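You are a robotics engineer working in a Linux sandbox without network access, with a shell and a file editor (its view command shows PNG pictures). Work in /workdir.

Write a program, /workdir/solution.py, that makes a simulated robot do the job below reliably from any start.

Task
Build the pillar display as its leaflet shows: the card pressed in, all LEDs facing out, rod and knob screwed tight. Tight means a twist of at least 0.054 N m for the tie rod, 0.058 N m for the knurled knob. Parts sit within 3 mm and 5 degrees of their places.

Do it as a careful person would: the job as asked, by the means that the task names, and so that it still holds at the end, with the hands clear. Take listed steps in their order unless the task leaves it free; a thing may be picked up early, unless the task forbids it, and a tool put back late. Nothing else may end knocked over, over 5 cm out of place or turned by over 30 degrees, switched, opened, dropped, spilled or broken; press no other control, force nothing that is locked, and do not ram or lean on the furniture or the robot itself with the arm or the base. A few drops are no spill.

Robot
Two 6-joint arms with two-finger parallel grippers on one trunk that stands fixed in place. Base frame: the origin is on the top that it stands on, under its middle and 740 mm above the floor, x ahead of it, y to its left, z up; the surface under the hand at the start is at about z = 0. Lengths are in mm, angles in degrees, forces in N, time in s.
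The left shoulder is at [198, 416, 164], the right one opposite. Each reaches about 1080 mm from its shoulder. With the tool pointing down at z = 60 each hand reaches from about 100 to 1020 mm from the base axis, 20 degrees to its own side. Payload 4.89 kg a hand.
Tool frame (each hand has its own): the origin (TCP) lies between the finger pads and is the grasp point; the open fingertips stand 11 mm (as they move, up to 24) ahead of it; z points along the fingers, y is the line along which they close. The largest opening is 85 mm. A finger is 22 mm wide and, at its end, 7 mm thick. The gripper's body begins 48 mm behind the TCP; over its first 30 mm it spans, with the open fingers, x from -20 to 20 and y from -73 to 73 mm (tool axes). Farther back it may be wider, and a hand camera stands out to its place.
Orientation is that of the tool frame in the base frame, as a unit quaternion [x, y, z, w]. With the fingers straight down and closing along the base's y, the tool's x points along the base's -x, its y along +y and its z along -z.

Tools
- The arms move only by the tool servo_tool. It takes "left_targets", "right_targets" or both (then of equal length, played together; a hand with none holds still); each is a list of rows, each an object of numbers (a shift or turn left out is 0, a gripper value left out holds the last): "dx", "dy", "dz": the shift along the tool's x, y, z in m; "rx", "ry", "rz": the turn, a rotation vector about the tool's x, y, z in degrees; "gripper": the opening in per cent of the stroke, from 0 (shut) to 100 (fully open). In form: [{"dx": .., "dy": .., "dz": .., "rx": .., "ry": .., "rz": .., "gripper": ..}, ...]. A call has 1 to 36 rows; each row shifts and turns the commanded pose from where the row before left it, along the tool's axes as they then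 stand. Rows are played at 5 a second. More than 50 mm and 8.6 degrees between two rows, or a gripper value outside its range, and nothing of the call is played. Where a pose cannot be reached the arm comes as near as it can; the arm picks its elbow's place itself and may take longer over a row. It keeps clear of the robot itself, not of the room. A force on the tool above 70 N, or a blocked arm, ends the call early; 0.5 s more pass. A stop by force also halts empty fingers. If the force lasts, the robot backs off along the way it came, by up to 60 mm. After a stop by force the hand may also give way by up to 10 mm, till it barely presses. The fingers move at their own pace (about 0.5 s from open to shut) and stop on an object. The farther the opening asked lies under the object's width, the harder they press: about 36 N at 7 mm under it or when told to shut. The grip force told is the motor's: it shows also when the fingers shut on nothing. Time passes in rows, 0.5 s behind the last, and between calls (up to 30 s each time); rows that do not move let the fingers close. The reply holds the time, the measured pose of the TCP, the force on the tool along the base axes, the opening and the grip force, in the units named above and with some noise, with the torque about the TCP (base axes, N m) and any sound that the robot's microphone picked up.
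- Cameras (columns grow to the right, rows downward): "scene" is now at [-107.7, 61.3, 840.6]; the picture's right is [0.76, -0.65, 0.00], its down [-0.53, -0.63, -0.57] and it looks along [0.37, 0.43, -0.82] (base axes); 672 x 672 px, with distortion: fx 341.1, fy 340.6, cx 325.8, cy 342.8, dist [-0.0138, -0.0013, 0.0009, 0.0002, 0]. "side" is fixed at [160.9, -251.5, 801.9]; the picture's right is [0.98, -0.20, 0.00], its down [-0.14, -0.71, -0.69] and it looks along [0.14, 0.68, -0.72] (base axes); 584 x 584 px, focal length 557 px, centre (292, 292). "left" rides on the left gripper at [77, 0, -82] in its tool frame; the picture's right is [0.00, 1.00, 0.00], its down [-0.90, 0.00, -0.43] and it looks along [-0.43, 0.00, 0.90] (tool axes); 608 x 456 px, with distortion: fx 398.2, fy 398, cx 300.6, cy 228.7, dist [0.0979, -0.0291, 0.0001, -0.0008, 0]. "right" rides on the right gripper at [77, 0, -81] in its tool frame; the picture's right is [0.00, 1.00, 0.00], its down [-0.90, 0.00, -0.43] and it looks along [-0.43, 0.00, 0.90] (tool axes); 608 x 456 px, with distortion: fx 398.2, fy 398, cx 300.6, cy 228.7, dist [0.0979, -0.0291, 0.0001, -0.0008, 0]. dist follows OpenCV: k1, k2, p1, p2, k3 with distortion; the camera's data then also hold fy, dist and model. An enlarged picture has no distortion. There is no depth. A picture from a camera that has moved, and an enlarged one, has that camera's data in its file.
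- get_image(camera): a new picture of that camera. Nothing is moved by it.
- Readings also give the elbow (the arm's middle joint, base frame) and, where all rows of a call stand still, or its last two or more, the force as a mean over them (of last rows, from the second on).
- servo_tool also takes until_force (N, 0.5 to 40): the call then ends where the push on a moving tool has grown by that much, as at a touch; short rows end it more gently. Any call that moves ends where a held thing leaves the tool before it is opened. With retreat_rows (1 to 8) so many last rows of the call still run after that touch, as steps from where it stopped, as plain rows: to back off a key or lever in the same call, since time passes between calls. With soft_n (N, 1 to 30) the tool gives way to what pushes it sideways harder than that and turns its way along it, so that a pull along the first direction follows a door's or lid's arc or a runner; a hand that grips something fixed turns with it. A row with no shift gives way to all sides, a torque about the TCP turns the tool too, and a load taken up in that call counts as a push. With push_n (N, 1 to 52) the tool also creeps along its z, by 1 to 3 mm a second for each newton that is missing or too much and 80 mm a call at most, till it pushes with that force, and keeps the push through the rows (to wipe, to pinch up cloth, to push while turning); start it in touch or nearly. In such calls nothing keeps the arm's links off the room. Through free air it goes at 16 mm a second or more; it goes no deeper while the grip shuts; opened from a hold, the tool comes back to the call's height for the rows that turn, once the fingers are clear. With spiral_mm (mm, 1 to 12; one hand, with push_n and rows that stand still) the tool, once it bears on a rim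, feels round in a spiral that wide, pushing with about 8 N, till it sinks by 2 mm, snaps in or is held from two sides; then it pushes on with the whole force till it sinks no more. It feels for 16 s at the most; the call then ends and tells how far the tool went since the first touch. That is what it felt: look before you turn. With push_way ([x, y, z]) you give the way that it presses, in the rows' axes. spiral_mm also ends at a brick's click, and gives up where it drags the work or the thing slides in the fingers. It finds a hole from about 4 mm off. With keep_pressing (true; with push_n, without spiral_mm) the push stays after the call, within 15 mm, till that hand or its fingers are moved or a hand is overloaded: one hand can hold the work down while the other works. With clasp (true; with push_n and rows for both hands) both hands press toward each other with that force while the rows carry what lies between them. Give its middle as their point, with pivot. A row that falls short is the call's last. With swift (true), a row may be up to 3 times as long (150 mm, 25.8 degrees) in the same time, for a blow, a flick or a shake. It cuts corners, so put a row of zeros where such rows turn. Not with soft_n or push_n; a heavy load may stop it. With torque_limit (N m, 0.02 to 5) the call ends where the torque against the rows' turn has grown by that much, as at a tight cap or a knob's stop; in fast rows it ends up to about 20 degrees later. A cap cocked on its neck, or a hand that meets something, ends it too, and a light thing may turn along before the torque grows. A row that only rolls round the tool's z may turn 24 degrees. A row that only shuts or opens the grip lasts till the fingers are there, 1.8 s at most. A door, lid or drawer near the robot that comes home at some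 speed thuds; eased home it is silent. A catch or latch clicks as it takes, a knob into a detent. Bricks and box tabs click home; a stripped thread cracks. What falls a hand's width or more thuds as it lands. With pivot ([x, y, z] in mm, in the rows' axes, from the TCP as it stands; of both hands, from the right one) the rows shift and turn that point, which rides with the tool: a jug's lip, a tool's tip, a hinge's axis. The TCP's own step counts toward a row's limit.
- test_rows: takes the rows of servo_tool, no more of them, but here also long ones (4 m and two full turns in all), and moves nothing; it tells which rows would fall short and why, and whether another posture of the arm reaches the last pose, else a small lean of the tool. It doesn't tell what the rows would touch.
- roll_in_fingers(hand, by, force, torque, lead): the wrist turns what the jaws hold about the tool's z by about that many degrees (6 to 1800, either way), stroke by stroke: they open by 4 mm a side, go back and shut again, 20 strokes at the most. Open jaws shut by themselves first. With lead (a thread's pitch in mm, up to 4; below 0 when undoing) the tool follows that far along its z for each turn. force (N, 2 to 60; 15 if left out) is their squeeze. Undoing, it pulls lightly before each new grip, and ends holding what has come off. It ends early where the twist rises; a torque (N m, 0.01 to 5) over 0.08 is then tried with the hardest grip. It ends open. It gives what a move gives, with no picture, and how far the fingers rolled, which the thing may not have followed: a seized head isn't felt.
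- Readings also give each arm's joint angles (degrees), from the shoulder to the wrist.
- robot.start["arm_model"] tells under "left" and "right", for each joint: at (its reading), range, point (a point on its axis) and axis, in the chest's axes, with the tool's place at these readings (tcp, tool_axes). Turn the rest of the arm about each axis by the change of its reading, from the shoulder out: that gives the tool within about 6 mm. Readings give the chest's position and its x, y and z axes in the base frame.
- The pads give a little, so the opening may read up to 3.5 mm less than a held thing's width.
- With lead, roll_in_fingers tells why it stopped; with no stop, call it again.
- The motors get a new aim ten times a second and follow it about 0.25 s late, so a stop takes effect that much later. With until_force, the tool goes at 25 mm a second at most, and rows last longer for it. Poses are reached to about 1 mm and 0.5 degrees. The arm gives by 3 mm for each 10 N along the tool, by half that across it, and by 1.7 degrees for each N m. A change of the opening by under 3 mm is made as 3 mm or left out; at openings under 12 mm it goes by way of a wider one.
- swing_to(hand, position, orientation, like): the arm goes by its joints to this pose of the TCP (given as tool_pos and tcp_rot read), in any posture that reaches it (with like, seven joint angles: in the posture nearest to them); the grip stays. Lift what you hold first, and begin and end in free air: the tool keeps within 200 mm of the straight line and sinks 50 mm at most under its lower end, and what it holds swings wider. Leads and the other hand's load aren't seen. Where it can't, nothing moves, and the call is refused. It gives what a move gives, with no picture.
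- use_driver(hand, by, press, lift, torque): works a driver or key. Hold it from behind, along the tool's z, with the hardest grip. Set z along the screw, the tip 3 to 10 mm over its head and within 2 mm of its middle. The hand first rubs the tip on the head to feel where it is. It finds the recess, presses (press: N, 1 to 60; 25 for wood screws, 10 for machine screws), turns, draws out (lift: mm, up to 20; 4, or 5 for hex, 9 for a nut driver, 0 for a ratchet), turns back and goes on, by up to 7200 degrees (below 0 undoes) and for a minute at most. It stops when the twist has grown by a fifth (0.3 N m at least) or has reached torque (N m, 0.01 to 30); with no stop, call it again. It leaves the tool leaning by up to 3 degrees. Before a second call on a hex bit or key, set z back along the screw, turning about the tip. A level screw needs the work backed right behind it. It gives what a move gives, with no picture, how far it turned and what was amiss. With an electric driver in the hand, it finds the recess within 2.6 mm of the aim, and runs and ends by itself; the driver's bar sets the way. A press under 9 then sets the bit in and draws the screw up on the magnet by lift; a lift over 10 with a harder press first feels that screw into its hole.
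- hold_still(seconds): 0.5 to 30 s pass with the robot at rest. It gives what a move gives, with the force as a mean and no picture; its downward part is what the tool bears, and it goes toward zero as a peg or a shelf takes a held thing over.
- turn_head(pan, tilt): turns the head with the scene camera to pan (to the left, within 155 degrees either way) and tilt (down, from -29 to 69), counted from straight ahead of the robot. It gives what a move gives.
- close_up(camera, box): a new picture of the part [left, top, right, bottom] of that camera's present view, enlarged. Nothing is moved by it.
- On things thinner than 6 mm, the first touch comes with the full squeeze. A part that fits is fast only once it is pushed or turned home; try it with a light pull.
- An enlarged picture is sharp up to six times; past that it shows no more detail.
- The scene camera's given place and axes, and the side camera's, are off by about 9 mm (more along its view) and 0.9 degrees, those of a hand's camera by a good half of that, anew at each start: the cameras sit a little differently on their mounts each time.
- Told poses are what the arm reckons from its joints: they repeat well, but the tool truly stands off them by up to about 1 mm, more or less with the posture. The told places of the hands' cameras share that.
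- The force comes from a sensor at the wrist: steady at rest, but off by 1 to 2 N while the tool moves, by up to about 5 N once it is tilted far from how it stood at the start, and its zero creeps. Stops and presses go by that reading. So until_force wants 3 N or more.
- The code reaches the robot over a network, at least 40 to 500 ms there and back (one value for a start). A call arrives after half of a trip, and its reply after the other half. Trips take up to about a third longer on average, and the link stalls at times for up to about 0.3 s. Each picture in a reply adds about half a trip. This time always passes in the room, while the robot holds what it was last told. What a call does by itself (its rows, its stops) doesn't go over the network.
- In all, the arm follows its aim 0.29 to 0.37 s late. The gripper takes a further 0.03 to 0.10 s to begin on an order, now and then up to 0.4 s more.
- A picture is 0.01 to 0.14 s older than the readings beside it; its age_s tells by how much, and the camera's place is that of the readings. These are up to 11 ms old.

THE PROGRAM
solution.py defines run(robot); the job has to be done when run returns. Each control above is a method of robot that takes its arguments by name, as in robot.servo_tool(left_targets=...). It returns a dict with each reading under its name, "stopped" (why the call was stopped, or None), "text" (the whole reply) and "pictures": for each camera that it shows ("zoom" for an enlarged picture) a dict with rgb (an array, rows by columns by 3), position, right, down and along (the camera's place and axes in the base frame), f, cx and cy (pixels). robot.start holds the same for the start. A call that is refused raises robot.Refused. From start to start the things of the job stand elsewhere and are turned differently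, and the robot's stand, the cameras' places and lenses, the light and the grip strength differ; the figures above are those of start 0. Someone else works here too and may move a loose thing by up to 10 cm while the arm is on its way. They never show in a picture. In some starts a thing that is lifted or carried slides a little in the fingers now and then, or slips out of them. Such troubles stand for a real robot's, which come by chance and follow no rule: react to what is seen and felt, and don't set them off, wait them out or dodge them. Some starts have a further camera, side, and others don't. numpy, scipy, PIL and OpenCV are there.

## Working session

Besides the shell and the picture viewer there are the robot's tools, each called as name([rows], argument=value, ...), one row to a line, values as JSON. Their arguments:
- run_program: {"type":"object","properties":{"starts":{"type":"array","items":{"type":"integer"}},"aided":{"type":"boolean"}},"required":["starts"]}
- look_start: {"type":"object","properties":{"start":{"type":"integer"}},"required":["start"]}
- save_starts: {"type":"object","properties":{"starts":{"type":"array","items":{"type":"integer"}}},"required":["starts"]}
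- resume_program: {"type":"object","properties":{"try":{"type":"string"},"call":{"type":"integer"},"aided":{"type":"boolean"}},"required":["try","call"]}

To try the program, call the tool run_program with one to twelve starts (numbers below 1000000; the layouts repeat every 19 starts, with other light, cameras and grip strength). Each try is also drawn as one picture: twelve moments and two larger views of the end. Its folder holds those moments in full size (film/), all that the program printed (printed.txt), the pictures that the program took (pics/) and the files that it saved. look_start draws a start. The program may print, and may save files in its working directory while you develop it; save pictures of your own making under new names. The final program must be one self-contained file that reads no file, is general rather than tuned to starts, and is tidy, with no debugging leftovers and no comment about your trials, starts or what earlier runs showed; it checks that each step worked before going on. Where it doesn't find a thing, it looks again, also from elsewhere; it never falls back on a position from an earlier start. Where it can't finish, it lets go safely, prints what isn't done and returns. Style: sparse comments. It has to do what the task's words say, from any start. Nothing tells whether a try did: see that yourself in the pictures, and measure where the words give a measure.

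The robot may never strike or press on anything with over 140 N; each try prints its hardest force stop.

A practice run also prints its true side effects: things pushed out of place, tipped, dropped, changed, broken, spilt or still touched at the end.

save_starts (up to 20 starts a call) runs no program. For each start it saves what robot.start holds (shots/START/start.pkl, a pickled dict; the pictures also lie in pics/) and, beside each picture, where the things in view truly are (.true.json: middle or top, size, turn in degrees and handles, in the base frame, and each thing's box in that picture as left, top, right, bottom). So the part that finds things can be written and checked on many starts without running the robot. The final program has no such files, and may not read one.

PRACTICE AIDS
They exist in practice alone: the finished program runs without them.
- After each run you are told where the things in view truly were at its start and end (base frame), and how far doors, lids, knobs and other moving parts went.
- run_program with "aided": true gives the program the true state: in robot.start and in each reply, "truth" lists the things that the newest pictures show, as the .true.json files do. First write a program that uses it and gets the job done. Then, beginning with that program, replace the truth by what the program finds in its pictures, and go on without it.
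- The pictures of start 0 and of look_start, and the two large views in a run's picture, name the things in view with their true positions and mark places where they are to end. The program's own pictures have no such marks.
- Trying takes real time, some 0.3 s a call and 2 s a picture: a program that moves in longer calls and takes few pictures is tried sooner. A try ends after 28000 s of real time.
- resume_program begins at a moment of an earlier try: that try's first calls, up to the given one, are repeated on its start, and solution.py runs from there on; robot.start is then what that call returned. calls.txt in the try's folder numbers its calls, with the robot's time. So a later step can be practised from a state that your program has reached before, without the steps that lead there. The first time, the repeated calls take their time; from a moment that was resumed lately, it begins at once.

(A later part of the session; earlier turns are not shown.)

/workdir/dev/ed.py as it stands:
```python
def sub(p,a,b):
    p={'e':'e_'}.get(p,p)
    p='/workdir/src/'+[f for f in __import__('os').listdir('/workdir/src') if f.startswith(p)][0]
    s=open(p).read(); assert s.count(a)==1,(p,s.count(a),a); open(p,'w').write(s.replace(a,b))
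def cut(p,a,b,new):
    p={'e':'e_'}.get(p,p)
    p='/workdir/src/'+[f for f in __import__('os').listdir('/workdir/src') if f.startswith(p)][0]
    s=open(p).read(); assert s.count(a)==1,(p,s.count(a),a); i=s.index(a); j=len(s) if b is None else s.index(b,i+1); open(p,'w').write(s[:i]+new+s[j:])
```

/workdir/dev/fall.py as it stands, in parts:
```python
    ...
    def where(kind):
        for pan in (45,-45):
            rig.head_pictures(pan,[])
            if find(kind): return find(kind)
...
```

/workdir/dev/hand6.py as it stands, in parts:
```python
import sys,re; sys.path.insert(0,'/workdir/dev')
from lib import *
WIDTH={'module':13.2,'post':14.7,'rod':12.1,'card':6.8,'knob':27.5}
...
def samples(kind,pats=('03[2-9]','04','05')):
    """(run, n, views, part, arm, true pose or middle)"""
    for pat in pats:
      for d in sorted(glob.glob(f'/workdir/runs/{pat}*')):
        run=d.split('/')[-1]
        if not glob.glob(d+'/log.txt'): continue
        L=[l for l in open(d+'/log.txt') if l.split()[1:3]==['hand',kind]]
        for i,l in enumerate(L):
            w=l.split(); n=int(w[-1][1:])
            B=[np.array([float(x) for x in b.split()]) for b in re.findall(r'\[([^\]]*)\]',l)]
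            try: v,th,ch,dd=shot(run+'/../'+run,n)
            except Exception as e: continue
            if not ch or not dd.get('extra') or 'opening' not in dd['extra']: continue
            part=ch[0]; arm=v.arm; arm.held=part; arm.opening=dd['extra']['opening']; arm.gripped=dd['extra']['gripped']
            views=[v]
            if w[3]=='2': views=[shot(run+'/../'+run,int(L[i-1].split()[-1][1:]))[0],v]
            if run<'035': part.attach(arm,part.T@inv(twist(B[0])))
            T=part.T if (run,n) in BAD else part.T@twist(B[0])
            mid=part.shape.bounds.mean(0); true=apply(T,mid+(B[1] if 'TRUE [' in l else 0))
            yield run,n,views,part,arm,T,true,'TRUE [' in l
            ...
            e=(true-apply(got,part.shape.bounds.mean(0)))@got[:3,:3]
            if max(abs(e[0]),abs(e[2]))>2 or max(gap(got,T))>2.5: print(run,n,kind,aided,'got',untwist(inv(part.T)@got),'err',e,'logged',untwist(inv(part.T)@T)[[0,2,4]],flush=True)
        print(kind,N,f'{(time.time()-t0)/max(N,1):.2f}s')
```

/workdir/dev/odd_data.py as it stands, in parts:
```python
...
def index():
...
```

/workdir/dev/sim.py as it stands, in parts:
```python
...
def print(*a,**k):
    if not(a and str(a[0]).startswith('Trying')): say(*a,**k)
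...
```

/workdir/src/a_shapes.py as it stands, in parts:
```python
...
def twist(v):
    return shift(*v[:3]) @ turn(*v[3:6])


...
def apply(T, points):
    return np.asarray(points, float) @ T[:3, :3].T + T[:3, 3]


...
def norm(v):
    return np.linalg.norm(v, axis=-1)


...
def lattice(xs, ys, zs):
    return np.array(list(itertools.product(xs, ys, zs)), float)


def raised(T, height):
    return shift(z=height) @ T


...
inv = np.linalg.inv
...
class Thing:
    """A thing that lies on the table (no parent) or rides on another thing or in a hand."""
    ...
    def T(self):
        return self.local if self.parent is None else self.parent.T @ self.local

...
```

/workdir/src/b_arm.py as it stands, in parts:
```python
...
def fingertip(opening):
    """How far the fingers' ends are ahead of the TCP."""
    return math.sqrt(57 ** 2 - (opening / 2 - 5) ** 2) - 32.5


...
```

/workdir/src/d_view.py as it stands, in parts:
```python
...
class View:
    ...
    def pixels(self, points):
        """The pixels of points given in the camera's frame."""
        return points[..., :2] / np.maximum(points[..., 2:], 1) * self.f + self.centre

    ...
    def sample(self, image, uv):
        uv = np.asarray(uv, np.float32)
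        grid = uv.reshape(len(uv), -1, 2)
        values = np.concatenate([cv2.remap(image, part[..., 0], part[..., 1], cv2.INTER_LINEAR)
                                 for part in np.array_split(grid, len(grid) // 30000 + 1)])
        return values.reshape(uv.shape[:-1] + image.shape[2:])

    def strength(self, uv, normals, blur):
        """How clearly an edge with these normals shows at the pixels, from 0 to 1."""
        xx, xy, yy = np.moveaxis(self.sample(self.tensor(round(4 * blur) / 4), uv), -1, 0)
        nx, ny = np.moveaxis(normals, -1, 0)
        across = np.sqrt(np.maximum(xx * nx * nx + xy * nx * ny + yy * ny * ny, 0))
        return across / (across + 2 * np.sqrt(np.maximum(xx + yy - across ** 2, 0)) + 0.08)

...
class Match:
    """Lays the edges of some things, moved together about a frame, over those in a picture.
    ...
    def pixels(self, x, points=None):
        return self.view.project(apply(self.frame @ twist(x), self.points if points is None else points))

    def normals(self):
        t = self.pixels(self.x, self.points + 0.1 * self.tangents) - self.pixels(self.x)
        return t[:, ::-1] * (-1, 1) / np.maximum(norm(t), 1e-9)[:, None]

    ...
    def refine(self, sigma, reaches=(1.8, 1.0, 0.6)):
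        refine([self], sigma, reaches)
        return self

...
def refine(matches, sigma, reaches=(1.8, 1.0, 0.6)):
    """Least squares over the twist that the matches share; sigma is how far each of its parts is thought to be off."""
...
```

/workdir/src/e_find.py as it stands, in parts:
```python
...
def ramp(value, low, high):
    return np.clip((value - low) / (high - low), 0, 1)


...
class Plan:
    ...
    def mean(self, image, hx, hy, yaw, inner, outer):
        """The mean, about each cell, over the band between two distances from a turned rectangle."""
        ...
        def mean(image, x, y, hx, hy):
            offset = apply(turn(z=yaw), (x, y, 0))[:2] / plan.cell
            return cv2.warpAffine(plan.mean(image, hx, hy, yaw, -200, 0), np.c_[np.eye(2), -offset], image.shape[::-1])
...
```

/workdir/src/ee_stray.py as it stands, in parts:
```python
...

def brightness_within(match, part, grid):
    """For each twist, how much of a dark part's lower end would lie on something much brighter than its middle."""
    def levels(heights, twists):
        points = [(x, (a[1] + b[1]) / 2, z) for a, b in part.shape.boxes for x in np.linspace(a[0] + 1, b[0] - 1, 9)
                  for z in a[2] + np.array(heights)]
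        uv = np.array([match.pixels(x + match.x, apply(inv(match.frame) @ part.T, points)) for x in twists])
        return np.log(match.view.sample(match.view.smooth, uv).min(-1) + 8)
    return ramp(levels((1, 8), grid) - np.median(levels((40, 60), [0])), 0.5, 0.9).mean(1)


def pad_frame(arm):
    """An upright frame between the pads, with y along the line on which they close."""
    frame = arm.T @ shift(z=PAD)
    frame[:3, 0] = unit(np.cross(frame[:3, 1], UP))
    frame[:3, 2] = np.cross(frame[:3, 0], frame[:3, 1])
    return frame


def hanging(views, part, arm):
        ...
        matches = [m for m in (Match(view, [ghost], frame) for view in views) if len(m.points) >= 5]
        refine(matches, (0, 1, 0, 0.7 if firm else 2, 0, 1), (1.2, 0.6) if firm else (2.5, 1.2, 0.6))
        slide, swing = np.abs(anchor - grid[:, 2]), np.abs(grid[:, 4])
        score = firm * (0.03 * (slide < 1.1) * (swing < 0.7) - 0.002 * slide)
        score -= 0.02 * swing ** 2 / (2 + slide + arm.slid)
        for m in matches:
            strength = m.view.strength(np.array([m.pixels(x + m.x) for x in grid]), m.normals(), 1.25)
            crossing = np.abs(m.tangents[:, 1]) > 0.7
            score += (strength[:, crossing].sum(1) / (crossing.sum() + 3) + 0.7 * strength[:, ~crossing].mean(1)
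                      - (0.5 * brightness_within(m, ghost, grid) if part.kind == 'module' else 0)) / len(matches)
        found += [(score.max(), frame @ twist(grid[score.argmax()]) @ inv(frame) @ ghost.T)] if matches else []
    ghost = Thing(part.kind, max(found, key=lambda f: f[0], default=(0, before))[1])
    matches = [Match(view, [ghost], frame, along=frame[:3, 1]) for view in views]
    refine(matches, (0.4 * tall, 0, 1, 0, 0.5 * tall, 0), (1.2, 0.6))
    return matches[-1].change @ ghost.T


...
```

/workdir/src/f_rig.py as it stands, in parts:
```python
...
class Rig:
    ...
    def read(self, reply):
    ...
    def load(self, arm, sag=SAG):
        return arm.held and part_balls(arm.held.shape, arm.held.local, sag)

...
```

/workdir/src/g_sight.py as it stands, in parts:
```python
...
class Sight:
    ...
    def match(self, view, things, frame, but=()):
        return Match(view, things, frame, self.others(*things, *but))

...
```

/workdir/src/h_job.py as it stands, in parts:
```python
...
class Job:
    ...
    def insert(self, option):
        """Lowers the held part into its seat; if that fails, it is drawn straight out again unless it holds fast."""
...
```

View /tmp/a.png

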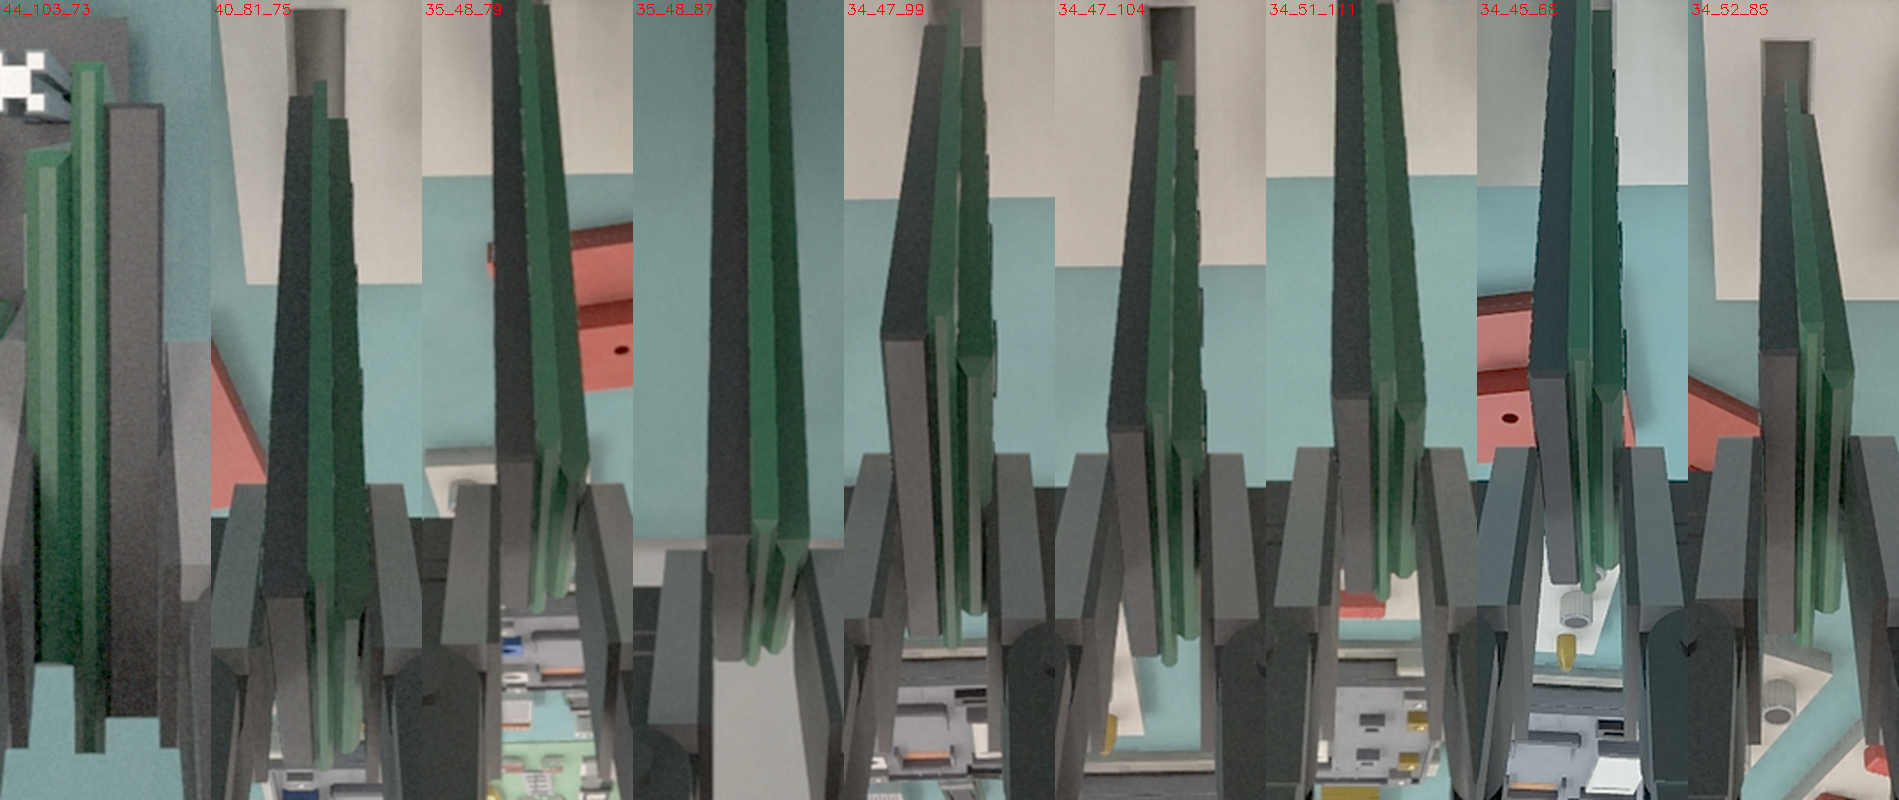

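```bash
cd /workdir; export OMP_NUM_THREADS=1 OPENBLAS_NUM_THREADS=1; python3 - <<'E'
import sys; sys.path.insert(0,'/workdir/dev')
from ed import *
cut('ee','def brightness_within','def pad_frame','''def steps_explained(match, module, grid):
    """For each twist, how well the corners of a module seen edge-on account for the steps along its layers."""
    view, score = match.view, 0
    rows = np.arange(3, len(view.rgb) - 3, 0.5)
    for (low, high), weight in zip(module.shape.boxes, (0.2, 0.07, 0.07)):
        def corners(f, twists):
            points = apply(inv(match.frame) @ module.T, lattice((low[0], high[0]), (low[1] + f * (high - low)[1],), (high[2], low[2])))
            return np.array([match.pixels(x + match.x, points) for x in twists])
        at = corners(0.5, np.r_[grid, np.zeros((1, 6))])[..., 1]
        shown = (at == at.min(1, keepdims=True)) | (at == at.max(1, keepdims=True)) | (True, False, True, False)
        lines = [corners(f, [0])[0][shown[-1]] for f in (0.3, 0.5, 0.7)]
        uv = np.array([np.c_[np.interp(rows, *line[line[:, 1].argsort()].T[::-1]), rows] for line in lines])
        colour = np.log(view.sample(view.smooth, uv).mean(0) + 15)
        step = norm(np.roll(colour, 4, 0) - np.roll(colour, -4, 0)) * (abs(rows - rows.mean()) < np.ptp(rows) / 2 - 2)
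        step = ramp(step, 0.1, 0.6)
        inner = (rows > at.min(1, keepdims=True)) & (rows < at.max(1, keepdims=True))
        inner &= ((np.abs(rows - at[..., None]) > 8) | ~shown[..., None]).all(1)
        score += weight * ((np.interp(at, rows, step) * shown).sum(1) - (inner * step).max(1))
    return score[:-1]


''')
cut('ee',"            score += (strength[:, crossing]","        found += [(score.max()",'''            ends = steps_explained(m, ghost, grid) if part.kind == 'module' and arm.opening < 30 else 0
            score += (ends + strength[:, crossing].sum(1) / (crossing.sum() + 3) + 0.7 * strength[:, ~crossing].mean(1)) / len(matches)
''')
E
(timeout 500 python3 dev/hand6.py module 034,035,036,037 > /tmp/h1.txt 2>&1 &); timeout 500 python3 dev/hand6.py module 038,039,04; sleep 5; cat /tmp/h1.txt
```

```text
038_start68 80 module True got [-0.55 -0.02  2.73 -0.    0.28  0.  ] err [ 1.91  1.32 -3.43] logged [ 1.18  0.08 -0.62]
038_start70 65 module True got [-0.78  0.01  1.98  0.    0.38 -0.  ] err [ 1.57  0.39 -2.73] logged [ 0.02  0.94 -0.15]
038_start71 77 module True got [-0.04  0.    0.18  0.   -0.06  0.  ] err [ 1.22  0.2  -2.12] logged [-0.03  0.16 -0.05]
038_start71 95 module True got [-0.16 -0.    1.49  0.   -0.05 -0.  ] err [ 1.64  0.6  -2.41] logged [-0.87  1.1   0.4 ]
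038_start75 60 module True got [-0.72 -0.    1.65 -0.    0.25 -0.  ] err [ 0.33  0.6  -2.11] logged [ 0.02  0.44 -0.06]
040_start68 79 module True got [-0.88 -0.02  2.31  0.    0.54  0.  ] err [ 1.12  0.93 -3.11] logged [ 1.56  0.09 -0.86]
040_start71 119 module True got [-5.09 -0.01 -0.45 -0.    2.69 -0.  ] err [ 1.7   1.   -0.34] logged [ 0.82 -0.13 -0.4 ]
040_start78 103 module True got [-1.07 -0.01  1.65  0.    0.53  0.  ] err [ 0.13  0.7  -2.04] logged [-0.67  0.01  0.26]
043_start68 66 module True got [ 0.11  0.    1.47  0.    0.19 -0.  ] err [-1.31 -0.2  -2.6 ] logged [0.11 1.47 0.18]
044_start102 55 module False got [-1.69  0.03  2.11  0.    0.8  -0.  ] err [ 0.96 -0.04 -2.  ] logged [ 0.13  0.09 -0.05]
module 180 0.91s
034_start45 55 module True got [-12.51  -0.08 -13.77  -0.     5.55   0.  ] err [ 1.62 -0.32 -1.82] logged [-0.63  0.24  0.46]
034_start45 68 module True got [-12.54  -0.05 -23.11   0.01   4.59  -0.  ] err [ 1.86  0.5  -1.2 ] logged [ -3.11 -22.57   0.52]
034_start45 91 module True got [ -6.45  -0.15 -19.71   0.     2.65  -0.  ] err [ 0.85  0.34 -0.98] logged [-0.38 -0.8   0.16]
034_start45 99 module True got [ -2.72  -0.31 -21.    -0.     2.17   0.  ] err [1.54 1.25 4.07] logged [  2.11 -22.14  -0.06]
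034_start47 65 module True got [ -4.55  -0.13 -23.73   0.     1.69   0.  ] err [ 1.68  0.13 -0.61] logged [-0.83  0.08  0.34]
034_start47 99 module True got [ -1.53  -0.67 -28.24  -0.    -0.73   0.  ] err [-8.15  0.35 16.72] logged [-0.86 -9.62 -0.1 ]
034_start47 104 module True got [  6.66  -0.08 -17.06  -0.    -2.93  -0.  ] err [ 1.91 -0.02 -0.91] logged [-1.07  0.51  0.57]
034_start47 109 module True got [ 12.42  -0.09 -12.62  -0.01  -5.36  -0.01] err [-0.38  0.62  0.39] logged [  0.65 -10.21   0.24]
034_start51 67 module True got [ -8.27  -0.07 -17.56   0.01   3.31   0.  ] err [ 3.29 -0.83 -1.65] logged [-0.26 -0.2   0.07]
034_start51 83 module True got [  2.42  -0.09 -23.47  -0.    -0.73   0.  ] err [ 1.22 -0.21 -0.95] logged [ 0.15  0.39 -0.1 ]
034_start51 106 module True got [  8.29  -0.07 -10.84   0.    -3.72   0.01] err [ 1.2  -1.02  0.27] logged [ 0.93 -0.05 -0.4 ]
034_start51 111 module True got [-16.75  -0.2  -19.     0.01   6.69  -0.01] err [ 3.27 -1.4  -2.02] logged [-0.36 -0.52  0.16]
034_start51 116 module True got [ -5.68  -0.07 -16.56   0.     2.63   0.  ] err [ 1.14 -1.23  0.73] logged [ 0.32 -0.54 -0.23]
034_start52 75 module True got [12.63 -0.06 -8.65 -0.   -5.75  0.  ] err [0.38 0.96 0.51] logged [-0.46  0.01  0.13]
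034_start52 80 module True got [ -7.19  -0.03 -14.29   0.     3.19  -0.  ] err [ 1.18 -0.01 -0.58] logged [ -1.53 -14.34   0.4 ]
034_start52 85 module True got [  2.88  -0.13 -26.16   0.     0.04  -0.  ] err [5.82 0.15 4.1 ] logged [  2.3  -15.57  -0.06]
034_start52 93 module True got [  4.39  -0.03 -19.5   -0.    -1.68   0.  ] err [0.24 0.92 0.71] logged [ 0.52 -8.52 -0.2 ]
034_start52 98 module True got [  9.67  -0.   -12.38  -0.    -4.23   0.  ] err [-0.25  0.2   0.25] logged [ 1.23 -0.25 -0.54]
034_start52 103 module True got [-10.39  -0.01  -8.27   0.     4.67  -0.  ] err [ 0.74  1.02 -1.73] logged [-0.25 -0.17  0.16]
035_start44 83 module True got [-0.6  -0.    1.56 -0.    0.29  0.  ] err [ 0.8   0.6  -2.23] logged [ 0.97 -0.07 -0.75]
035_start48 73 module True got [ 0.77 -0.    1.19  0.   -0.35 -0.  ] err [-2.09  0.2  -1.4 ] logged [ 0.77  1.19 -0.35]
035_start48 79 module True got [-5.53  0.02  2.83  0.    3.34 -0.  ] err [ -6.29   0.22 -26.49] logged [ -0.61 -17.61  -0.89]
035_start48 80 module True got [-21.02  -0.02 -20.17   0.01   8.2   -0.  ] err [ 2.58  0.48 -2.36] logged [-12.76 -19.26   4.43]
035_start48 82 module True got [-7.73 -0.   -2.63 -0.    3.49  0.  ] err [ 2.5   0.4  -1.49] logged [ 0.06 -0.28  0.07]
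035_start48 85 module True got [-0.68 -0.    0.96  0.    0.38 -0.  ] err [-4.03  1.7  -5.18] logged [-0.09  0.11 -0.06]
035_start48 87 module True got [-21.89  -0.01  -1.5   -0.01   9.94   0.02] err [ 3.84  0.91 -1.62] logged [-0.06  1.14  0.03]
035_start48 121 module True got [ 0.61 -0.    0.56  0.   -0.55 -0.  ] err [-1.01 -0.7  -2.2 ] logged [ 0.6   0.56 -0.55]
module 55 0.95s
```

```bash
cd /workdir; export OMP_NUM_THREADS=1 OPENBLAS_NUM_THREADS=1; cat > dev/hand7.py <<'E'
import sys; sys.path.insert(0,'/workdir/dev')
from hand6 import *
def terms(match, module, grid):
    view,out=match.view,[]
    rows = np.arange(3, len(view.rgb) - 3, 0.5)
    for (low, high) in module.shape.boxes:
        def corners(f, twists):
            points = apply(inv(match.frame) @ module.T, lattice((low[0], high[0]), (low[1] + f * (high - low)[1],), (high[2], low[2])))
            return np.array([match.pixels(x + match.x, points) for x in twists])
        at = corners(0.5, np.r_[grid, np.zeros((1, 6))])[..., 1]
        shown = (at == at.min(1, keepdims=True)) | (at == at.max(1, keepdims=True)) | (True, False, True, False)
        lines = [corners(f, [0])[0][shown[-1]] for f in (0.3, 0.5, 0.7)]
        uv = np.array([np.c_[np.interp(rows, *line[line[:, 1].argsort()].T[::-1]), rows] for line in lines])
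        colour = np.log(view.sample(view.smooth, uv).mean(0) + 15)
        raw = norm(np.roll(colour, 4, 0) - np.roll(colour, -4, 0)) * (abs(rows - rows.mean()) < np.ptp(rows) / 2 - 2)
        step = ramp(raw, 0.1, 0.6)
        within = (rows > at.min(1, keepdims=True)) & (rows < at.max(1, keepdims=True))
        inner = within & ((np.abs(rows - at[..., None]) > 8) | ~shown[..., None]).all(1)
        chroma=colour-colour.mean(1,keepdims=True); dev=ramp(norm(chroma-np.median(chroma[within[-1]],0)),0.12,0.25) if within[-1].any() else 0*rows
        soft=raw/(raw+0.3)
        out += [(np.interp(at, rows, step) * shown).sum(1), (inner * step).max(1),(within*dev).sum(1)/60,(np.interp(at, rows, soft) * shown).sum(1),(inner*soft).max(1)]
    return np.array(out).T[:-1]
def allterms(views,part,arm,true):
    before, frame = part.T, pad_frame(arm)
    tips = apply(arm.T, lattice((-11, 11), (0,), (fingertip(arm.opening),)))
    least, most = -5, part.corners()[:, 2].max() - tips[:, 2].min()
    firm, found = abs(arm.opening - arm.gripped) < 0.8, []
    grid = np.array([(0, 0, z, 0, 0.4 * a, 0) for z in np.arange(-3, 3, 0.5) for a in range(-25, 26)])
    for view in views: view.told = views[-1].told
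    mid=part.shape.bounds.mean(0)
    for anchor in np.arange(least, max(most, 1) + 2, 6.0):
        ghost = Thing(part.kind, raised(before, -anchor))
        matches = [m for m in (Match(view, [ghost], frame) for view in views) if len(m.points) >= 5]
        if not matches: continue
        refine(matches, (0, 1, 0, 0.7 if firm else 2, 0, 1), (1.2, 0.6) if firm else (2.5, 1.2, 0.6))
        slide, swing = np.abs(anchor - grid[:, 2]), np.abs(grid[:, 4])
        score = firm * (0.03 * (slide < 1.1) * (swing < 0.7) - 0.002 * slide) - 0.02 * swing ** 2 / (2 + slide + arm.slid)
        X=0
        for m in matches:
            strength = m.view.strength(np.array([m.pixels(x + m.x) for x in grid]), m.normals(), 1.25)
            crossing = np.abs(m.tangents[:, 1]) > 0.7
            X=X+np.c_[strength[:, crossing].sum(1) / (crossing.sum() + 3),strength[:, ~crossing].mean(1),terms(m,ghost,grid)]/len(matches)
        e=np.array([(true-apply(frame@twist(x)@inv(frame)@ghost.T,mid))@frame[:3,:3] for x in grid])
        found.append(np.c_[e[:,0],e[:,2],anchor-grid[:,2],grid[:,4],score,X])
    return np.concatenate(found).astype(np.float32)
if __name__=='__main__':
    D={}
    for run,n,views,part,arm,T,true,aided in samples('module',sys.argv[1].split(',')):
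        if arm.opening>30: continue
        if run<'035': arm.gripped=13.2
        if (run,n) in (('035_start48',82),('035_start48',85),('035_start48',87),('035_start48',89)): arm.slid=18
        D[run,n]=allterms(views,part,arm,true),arm.opening,aided
    pickle.dump(D,open(f'/tmp/terms_{sys.argv[2]}.pkl','wb'))
E
(timeout 550 python3 dev/hand7.py 034,035,036,037,038 a &) ; timeout 550 python3 dev/hand7.py 039,04 b; sleep 20; ls -la /tmp/terms*
```

```text
-rw-r--r-- 1 agent agent 37921697 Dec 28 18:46 /tmp/terms_a.pkl
-rw-r--r-- 1 agent agent 45678253 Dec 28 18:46 /tmp/terms_b.pkl
```

```bash
cd /workdir; export OMP_NUM_THREADS=1 OPENBLAS_NUM_THREADS=1; cat > /tmp/t7.py <<'E'
import pickle,numpy as np
np.set_printoptions(precision=2,suppress=True,linewidth=170)
D={**pickle.load(open('/tmp/terms_a.pkl','rb')),**pickle.load(open('/tmp/terms_b.pkl','rb'))}
def weights(prior=1,cross=1,long=0.7,lay=(0.2,0.07,0.07),clutter=1,dev=0,soft=False):
    w=[prior,cross,long]
    for k,l in enumerate(lay): w+=[0,0,-dev*(k>0),l,-l*clutter] if soft else [l,-l*clutter,-dev*(k>0),0,0]
    return np.array(w)
def ev(w,show=0):
    R=[]
    for key,(X,op,aided) in D.items():
        s=X[:,4:]@w; err=np.hypot(X[:,0],X[:,1]); good=err<4; far=err>7
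        if not good.any(): continue
        b=s.argmax(); slid=X[np.where(good,s,-9).argmax(),2]
        R.append((s[good].max()-s[far].max(),key,op,slid,X[b,:4],err[b]))
    R.sort(key=lambda r:r[0])
    m=np.array([r[0] for r in R]); sl=np.array([r[3]>4 for r in R]); e=np.array([r[5] for r in R])
    print('   still: n',(~sl).sum(),np.sort(m[~sl])[:5],'err>2.5',(e[~sl]>2.5).sum(),'| slid: n',sl.sum(),np.sort(m[sl])[:7],'err>4',(e[sl]>4).sum())
    for r in R[:show]: print(f'{r[0]:.3f}',*r[1:5])
import sys
for kw in [dict(lay=(0,0,0)),dict(),dict(dev=0.2),dict(dev=0.5),dict(clutter=2),dict(clutter=2,dev=0.3),dict(soft=True),dict(soft=True,dev=0.3),dict(soft=True,dev=0.3,clutter=2),dict(soft=True,dev=0.3,lay=(0.4,0.1,0.1)),dict(soft=True,dev=0.3,lay=(0.3,0.0,0.0)),dict(soft=True,dev=0.3,lay=(0.3,0.2,0.2)),dict(soft=True,dev=0.3,lay=(0.3,0.1,0.1),cross=0.5),dict(soft=True,dev=0.3,lay=(0.3,0.1,0.1),cross=0),dict(dev=0.5,lay=(0,0,0))]:
    print(kw); ev(weights(**kw))
ev(weights(soft=True,dev=0.3),10)
E
python3 /tmp/t7.py
```

```text
{'lay': (0, 0, 0)}
   still: n 189 [-0.08 -0.07 -0.01  0.03  0.05] err>2.5 6 | slid: n 40 [-0.12 -0.08 -0.07 -0.07 -0.05 -0.02 -0.02] err>4 9
{}
   still: n 189 [0.07 0.12 0.13 0.21 0.22] err>2.5 8 | slid: n 40 [-0.45 -0.1  -0.08  0.03  0.03  0.03  0.05] err>4 4
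{'dev': 0.2}
   still: n 189 [-0.59 -0.59 -0.53 -0.48 -0.47] err>2.5 62 | slid: n 40 [-0.75 -0.26  0.04  0.07  0.11  0.25  0.29] err>4 3
{'dev': 0.5}
   still: n 189 [-2.04 -1.93 -1.9  -1.87 -1.86] err>2.5 138 | slid: n 40 [-1.2  -0.94 -0.92 -0.72 -0.54 -0.45 -0.45] err>4 12
{'clutter': 2}
   still: n 189 [-0.02  0.07  0.14  0.15  0.16] err>2.5 10 | slid: n 40 [-0.71 -0.02 -0.02  0.16  0.2   0.22  0.24] err>4 4
{'clutter': 2, 'dev': 0.3}
   still: n 189 [-1.11 -1.07 -1.07 -0.97 -0.93] err>2.5 92 | slid: n 40 [-1.16 -0.48  0.05  0.08  0.12  0.15  0.18] err>4 4
{'soft': True}
   still: n 189 [-0.04  0.09  0.09  0.12  0.16] err>2.5 6 | slid: n 40 [-0.33 -0.12 -0.1  -0.08 -0.06 -0.04  0.03] err>4 7
{'soft': True, 'dev': 0.3}
   still: n 189 [-1.05 -1.05 -1.02 -1.02 -0.99] err>2.5 116 | slid: n 40 [-0.79 -0.43 -0.36 -0.36 -0.23 -0.18 -0.18] err>4 12
{'soft': True, 'dev': 0.3, 'clutter': 2}
   still: n 189 [-1.1  -1.07 -1.07 -1.01 -0.97] err>2.5 117 | slid: n 40 [-0.93 -0.45 -0.27 -0.27 -0.14 -0.14 -0.13] err>4 12
{'soft': True, 'dev': 0.3, 'lay': (0.4, 0.1, 0.1)}
   still: n 189 [-1.12 -1.1  -0.96 -0.89 -0.88] err>2.5 86 | slid: n 40 [-0.99 -0.4   0.01  0.02  0.03  0.1   0.1 ] err>4 4
{'soft': True, 'dev': 0.3, 'lay': (0.3, 0.0, 0.0)}
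   still: n 189 [-1.08 -0.99 -0.99 -0.93 -0.91] err>2.5 112 | slid: n 40 [-0.79 -0.33 -0.32 -0.28 -0.18 -0.15 -0.14] err>4 12
{'soft': True, 'dev': 0.3, 'lay': (0.3, 0.2, 0.2)}
   still: n 189 [-1.19 -1.04 -0.98 -0.93 -0.89] err>2.5 90 | slid: n 40 [-1.01 -0.6   0.03  0.04  0.05  0.07  0.07] err>4 5
{'soft': True, 'dev': 0.3, 'lay': (0.3, 0.1, 0.1), 'cross': 0.5}
   still: n 189 [-1.16 -1.15 -1.05 -0.98 -0.97] err>2.5 110 | slid: n 40 [-0.87 -0.44 -0.29 -0.27 -0.16 -0.12 -0.12] err>4 11
{'soft': True, 'dev': 0.3, 'lay': (0.3, 0.1, 0.1), 'cross': 0}
   still: n 189 [-1.24 -1.21 -1.15 -1.02 -1.02] err>2.5 123 | slid: n 40 [-0.83 -0.44 -0.43 -0.41 -0.28 -0.23 -0.23] err>4 13
{'dev': 0.5, 'lay': (0, 0, 0)}
   still: n 161 [-2.13 -2.05 -1.94 -1.94 -1.9 ] err>2.5 132 | slid: n 68 [-2.24 -2.09 -2.07 -2.03 -2.02 -1.94 -1.93] err>4 45
   still: n 189 [-1.05 -1.05 -1.02 -1.02 -0.99] err>2.5 116 | slid: n 40 [-0.79 -0.43 -0.36 -0.36 -0.23 -0.18 -0.18] err>4 12
-1.050 ('044_start100', 83) 13.2 1.0 [-10.33  28.95  32.    -8.  ]
-1.050 ('044_start100', 124) 13.2 1.0 [-10.85  30.75  34.    -8.4 ]
-1.025 ('040_start58', 66) 12.9 0.0 [-11.5  31.4  33.5  -8. ]
-1.021 ('038_start64', 75) 13.3 0.0 [-10.92  31.33  34.    -8.4 ]
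-0.991 ('040_start64', 72) 12.7 0.0 [-10.19  31.05  34.    -8.4 ]
-0.923 ('044_start100', 81) 13.2 0.0 [-9.53 27.24 29.   -7.2 ]
-0.889 ('044_start100', 114) 13.2 0.0 [-9.19 26.54 28.   -7.2 ]
-0.888 ('044_start102', 65) 13.2 0.5 [-10.03  30.38  33.    -7.6 ]
-0.870 ('038_start64', 83) 12.7 0.0 [-8.11 25.69 27.5  -7.2 ]
-0.849 ('044_start103', 57) 12.7 0.0 [-10.6   31.55  34.    -8.  ]
```

```bash
cd /workdir; export OMP_NUM_THREADS=1 OPENBLAS_NUM_THREADS=1; python3 - <<'E'
s=open('/workdir/dev/hand7.py').read()
a=s.index("        chroma=colour"); b=s.index("    return np.array(out).T")
s=s[:a]+'''        wide=lambda k: cv2.dilate(step[None].astype(np.float32),np.ones((1,k)))[0]
        inner2 = within & ((np.abs(rows - at[..., None]) > 12) | ~shown[..., None]).all(1)
        out += [(np.interp(at, rows, step) * shown).sum(1), (inner * step).max(1),(np.interp(at, rows, wide(11)) * shown).sum(1),(np.interp(at, rows, wide(21)) * shown).sum(1),(inner2*step).max(1)]
'''+s[b:]
open('/workdir/dev/hand7.py','w').write(s)
s=open('/tmp/t7.py').read()
a=s.index('def weights'); b=s.index('def ev')
s=s[:a]+'''def weights(prior=1,cross=1,long=0.7,lay=(0.2,0.07,0.07),clutter=1,wide=0,gap=0):
    w=[prior,cross,long]
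    for k,l in enumerate(lay): w+=[l*(wide==0),-l*clutter*(gap==0),l*(wide==1),l*(wide==2),-l*clutter*(gap==1)]
    return np.array(w)
'''+s[b:s.index('import sys')]+'''
for wide,gap in ((0,0),(1,0),(1,1),(2,1)):
  for lay in ((0.2,0.07,0.07),(0.3,0.05,0.05),(0.15,0.15,0.15)):
    for clutter in (1,1.6):
      kw=dict(wide=wide,gap=gap,lay=lay,clutter=clutter); print(*kw.values(),end=''); ev(weights(**kw))
ev(weights(wide=1,clutter=1.6),10)
'''
open('/tmp/t7.py','w').write(s)
E
(timeout 550 python3 dev/hand7.py 034,035,036,037,038 a &) ; timeout 550 python3 dev/hand7.py 039,04 b; sleep 10; python3 /tmp/t7.py
```

```text
0 0 (0.2, 0.07, 0.07) 1   still: n 189 [0.07 0.12 0.13 0.21 0.22] err>2.5 8 | slid: n 40 [-0.45 -0.1  -0.08  0.03  0.03  0.03  0.05] err>4 4
0 0 (0.2, 0.07, 0.07) 1.6   still: n 189 [0.01 0.09 0.14 0.18 0.19] err>2.5 8 | slid: n 40 [-0.6  -0.04  0.01  0.06  0.13  0.15  0.19] err>4 3
0 0 (0.3, 0.05, 0.05) 1   still: n 189 [0.01 0.07 0.13 0.14 0.22] err>2.5 7 | slid: n 40 [-0.59 -0.22 -0.06 -0.02  0.05  0.08  0.08] err>4 7
0 0 (0.3, 0.05, 0.05) 1.6   still: n 189 [-0.06  0.03  0.14  0.17  0.18] err>2.5 8 | slid: n 40 [-0.8  -0.18  0.12  0.13  0.13  0.14  0.16] err>4 4
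0 0 (0.15, 0.15, 0.15) 1   still: n 189 [0.03 0.05 0.07 0.07 0.1 ] err>2.5 13 | slid: n 40 [-0.42 -0.17 -0.12  0.07  0.07  0.07  0.25] err>4 4
0 0 (0.15, 0.15, 0.15) 1.6   still: n 189 [-0.02 -0.01  0.01  0.02  0.04] err>2.5 17 | slid: n 40 [-0.6  -0.25  0.07  0.08  0.14  0.22  0.36] err>4 4
1 0 (0.2, 0.07, 0.07) 1   still: n 189 [0.05 0.06 0.08 0.19 0.21] err>2.5 6 | slid: n 40 [-0.44 -0.15 -0.08  0.1   0.1   0.11  0.11] err>4 4
1 0 (0.2, 0.07, 0.07) 1.6   still: n 189 [-0.    0.04  0.1   0.15  0.18] err>2.5 7 | slid: n 40 [-0.59 -0.05  0.01  0.08  0.16  0.22  0.25] err>4 4
1 0 (0.3, 0.05, 0.05) 1   still: n 189 [-0.   -0.    0.09  0.17  0.21] err>2.5 7 | slid: n 40 [-0.59 -0.19 -0.12  0.03  0.13  0.14  0.15] err>4 4
1 0 (0.3, 0.05, 0.05) 1.6   still: n 189 [-0.07 -0.04  0.09  0.18  0.19] err>2.5 7 | slid: n 40 [-0.8  -0.17  0.06  0.09  0.18  0.24  0.25] err>4 4
1 0 (0.15, 0.15, 0.15) 1   still: n 189 [0.08 0.1  0.12 0.13 0.15] err>2.5 12 | slid: n 40 [-0.4  -0.18 -0.01  0.06  0.18  0.19  0.24] err>4 4
1 0 (0.15, 0.15, 0.15) 1.6   still: n 189 [0.01 0.05 0.06 0.08 0.09] err>2.5 12 | slid: n 40 [-0.58 -0.07  0.02  0.11  0.22  0.25  0.35] err>4 3
1 1 (0.2, 0.07, 0.07) 1   still: n 189 [0.05 0.05 0.11 0.15 0.21] err>2.5 6 | slid: n 40 [-0.44 -0.09  0.02  0.1   0.11  0.11  0.16] err>4 4
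1 1 (0.2, 0.07, 0.07) 1.6   still: n 189 [-0.01  0.02  0.13  0.19  0.19] err>2.5 7 | slid: n 40 [-0.59 -0.07  0.08  0.15  0.16  0.25  0.25] err>4 4
1 1 (0.3, 0.05, 0.05) 1   still: n 189 [-0.01 -0.01  0.14  0.18  0.2 ] err>2.5 8 | slid: n 40 [-0.59 -0.21  0.03  0.04  0.15  0.19  0.2 ] err>4 4
1 1 (0.3, 0.05, 0.05) 1.6   still: n 189 [-0.08 -0.05  0.14  0.2   0.22] err>2.5 8 | slid: n 40 [-0.79 -0.19  0.09  0.18  0.19  0.21  0.31] err>4 4
1 1 (0.15, 0.15, 0.15) 1   still: n 189 [0.09 0.12 0.14 0.17 0.2 ] err>2.5 10 | slid: n 40 [-0.42 -0.01 -0.    0.06  0.19  0.24  0.26] err>4 3
1 1 (0.15, 0.15, 0.15) 1.6   still: n 189 [0.05 0.09 0.1  0.14 0.16] err>2.5 9 | slid: n 40 [-0.58 -0.07  0.11  0.19  0.25  0.3   0.35] err>4 3
2 1 (0.2, 0.07, 0.07) 1   still: n 189 [0.05 0.07 0.13 0.18 0.21] err>2.5 7 | slid: n 40 [-0.39  0.01  0.03  0.09  0.1   0.14  0.16] err>4 2
2 1 (0.2, 0.07, 0.07) 1.6   still: n 189 [-0.01  0.04  0.13  0.21  0.22] err>2.5 9 | slid: n 40 [-0.55  0.06  0.11  0.14  0.15  0.21  0.25] err>4 3
2 1 (0.3, 0.05, 0.05) 1   still: n 189 [-0.    0.01  0.13  0.2   0.2 ] err>2.5 7 | slid: n 40 [-0.56 -0.02  0.02  0.03  0.15  0.16  0.19] err>4 4
2 1 (0.3, 0.05, 0.05) 1.6   still: n 189 [-0.08 -0.03  0.13  0.21  0.22] err>2.5 9 | slid: n 40 [-0.77 -0.    0.08  0.17  0.17  0.18  0.32] err>4 3
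2 1 (0.15, 0.15, 0.15) 1   still: n 189 [0.09 0.12 0.16 0.23 0.24] err>2.5 15 | slid: n 40 [-0.31 -0.01  0.04  0.14  0.18  0.22  0.24] err>4 3
2 1 (0.15, 0.15, 0.15) 1.6   still: n 189 [0.03 0.11 0.12 0.2  0.22] err>2.5 16 | slid: n 40 [-0.51 -0.02  0.18  0.25  0.26  0.27  0.32] err>4 3
   still: n 189 [-0.    0.04  0.1   0.15  0.18] err>2.5 7 | slid: n 40 [-0.59 -0.05  0.01  0.08  0.16  0.22  0.25] err>4 4
-0.594 ('034_start47', 99) 12.7 12.0 [-10.32  15.57  28.5   -0.8 ]
-0.054 ('034_start52', 85) 12.8 25.0 [ 5.09  4.07 27.   -0.8 ]
-0.002 ('044_start100', 100) 13.2 0.0 [-2.3   9.62 10.   -2.  ]
0.008 ('035_start48', 79) 13.3 21.0 [ 2.72 -1.88 21.    8.  ]
0.036 ('044_start100', 63) 13.2 -0.5 [ 0.17 -0.4  -0.5   0.  ]
0.081 ('034_start45', 99) 13.2 21.0 [ 0.91  4.39 21.5   1.2 ]
0.098 ('035_start48', 85) 13.0 2.0 [ 2.65 -1.84  2.    6.  ]
0.148 ('044_start100', 81) 13.2 0.0 [0.05 0.01 0.   0.  ]
0.162 ('034_start52', 75) 12.8 10.0 [ 0.06  0.67 10.   -6.4 ]
0.181 ('044_start100', 91) 13.2 -1.0 [-0.02  0.06 -1.    0.4 ]
```

```bash
cd /workdir; export OMP_NUM_THREADS=1 OPENBLAS_NUM_THREADS=1; python3 - <<'E'
import sys; sys.path.insert(0,'/workdir/dev')
from ed import *
cut('ee','def steps_explained','def pad_frame','''def steps_explained(match, module, grid):
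    """For each twist, how well the corners of a module seen edge-on account for the steps along its three layers."""
    view, score = match.view, 0
    rows = np.arange(3, len(view.rgb) - 3, 0.5)
    for (low, high), weight in zip(module.shape.boxes, (0.2, 0.1, 0.1)):
        def corners(depth, twists):
            points = lattice((low[0], high[0]), (low[1] + depth * (high - low)[1],), (high[2], low[2]))
            return np.array([match.pixels(x + match.x, apply(inv(match.frame) @ module.T, points)) for x in twists])
        at = corners(0.5, np.r_[grid, np.zeros((1, 6))])[..., 1]
        first, last = at.min(1, keepdims=True), at.max(1, keepdims=True)
        shown = (at == first) | (at == last) | (True, False, True, False)
        lines = [corners(depth, [0])[0][shown[-1]] for depth in (0.3, 0.5, 0.7)]
        uv = np.array([np.c_[np.interp(rows, *line[line[:, 1].argsort()].T[::-1]), rows] for line in lines])
        colour = np.log(view.sample(view.smooth, uv).mean(0) + 15)
        step = np.pad(ramp(norm(colour[8:] - colour[:-8]), 0.1, 0.6), 4)
        near = np.interp(at, rows, cv2.dilate(step[None], np.ones((1, 21)))[0], 0, 0)
        plain = (rows > first) & (rows < last) & ((np.abs(rows - at[..., None]) > 12) | ~shown[..., None]).all(1)
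        score += weight * ((near * shown).sum(1) - 1.3 * (plain * step).max(1))
    return score[:-1]


''')
cut('ee',"            ends = steps_explained","        found += [(score.max()",'''            fit = strength[:, crossing].sum(1) / (crossing.sum() + 3) + 0.7 * strength[:, ~crossing].mean(1)
            if part.kind == 'module' and arm.opening < 30:
                fit += steps_explained(m, ghost, grid)
            score += fit / len(matches)
''')
sub('ee',"        refine(matches, (0, 1, 0, 0.7 if firm else 2, 0, 1), (1.2, 0.6) if firm else (2.5, 1.2, 0.6))\n","""        if firm and (part.kind != 'module' or anchor < 8):
            refine(matches, (0, 1, 0, 0.7, 0, 1), (1.2, 0.6))
        else:
            refine(matches, (0, 1, 0, 2, 0, 2), (2.5, 1.2, 0.6))
""")
s=open('/workdir/dev/hand6.py').read()
s=s.replace("            T=part.T if (run,n)","            if run<'035': arm.gripped=WIDTH[kind]\n            if run=='044_start100' and n in (63,100): continue\n            T=part.T if (run,n)")
s=s.replace("if max(abs(e[0]),abs(e[2]))>2 or max(gap(got,T))>2.5:","if max(abs(e[0]),abs(e[2]))>2.5:")
open('/workdir/dev/hand6.py','w').write(s)
E
(timeout 500 python3 dev/hand6.py module 034,035,036,037,038 > /tmp/h1.txt 2>&1 &); timeout 500 python3 dev/hand6.py module 039,04; sleep 5; cat /tmp/h1.txt
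```

```text
module 128 0.86s
034_start45 99 module True got [  0.13  -0.31 -21.58  -0.     0.92   0.  ] err [0.07 1.25 4.55] logged [  2.11 -22.14  -0.06]
034_start47 99 module True got [ -1.58  -0.54 -28.09  -0.    -0.77   0.  ] err [-8.06  0.23 16.56] logged [-0.86 -9.62 -0.1 ]
034_start47 104 module True got [  5.55  -0.05 -14.74  -0.    -2.53  -0.  ] err [ 2.5  -0.05 -3.27] logged [-1.07  0.51  0.57]
034_start51 67 module True got [ -7.67  -0.07 -17.33   0.01   2.98   0.  ] err [ 3.05 -0.83 -1.93] logged [-0.26 -0.2   0.07]
034_start51 111 module True got [-16.75  -0.2  -19.     0.01   6.69  -0.01] err [ 3.27 -1.4  -2.02] logged [-0.36 -0.52  0.16]
035_start48 79 module True got [-12.51  -0.06 -19.31   0.     4.37  -0.  ] err [-1.62  0.3  -4.  ] logged [ -0.61 -17.61  -0.89]
035_start48 80 module True got [-21.02  -0.02 -20.17   0.01   8.2   -0.  ] err [ 2.58  0.48 -2.36] logged [-12.76 -19.26   4.43]
038_start68 80 module True got [ 0.82 -0.    1.99  0.   -0.53 -0.  ] err [ 1.35  1.3  -2.71] logged [ 1.18  0.08 -0.62]
038_start71 77 module True got [-0.64  0.    1.05 -0.    0.34 -0.  ] err [ 1.42  0.2  -2.98] logged [-0.03  0.16 -0.05]
module 105 0.87s
```

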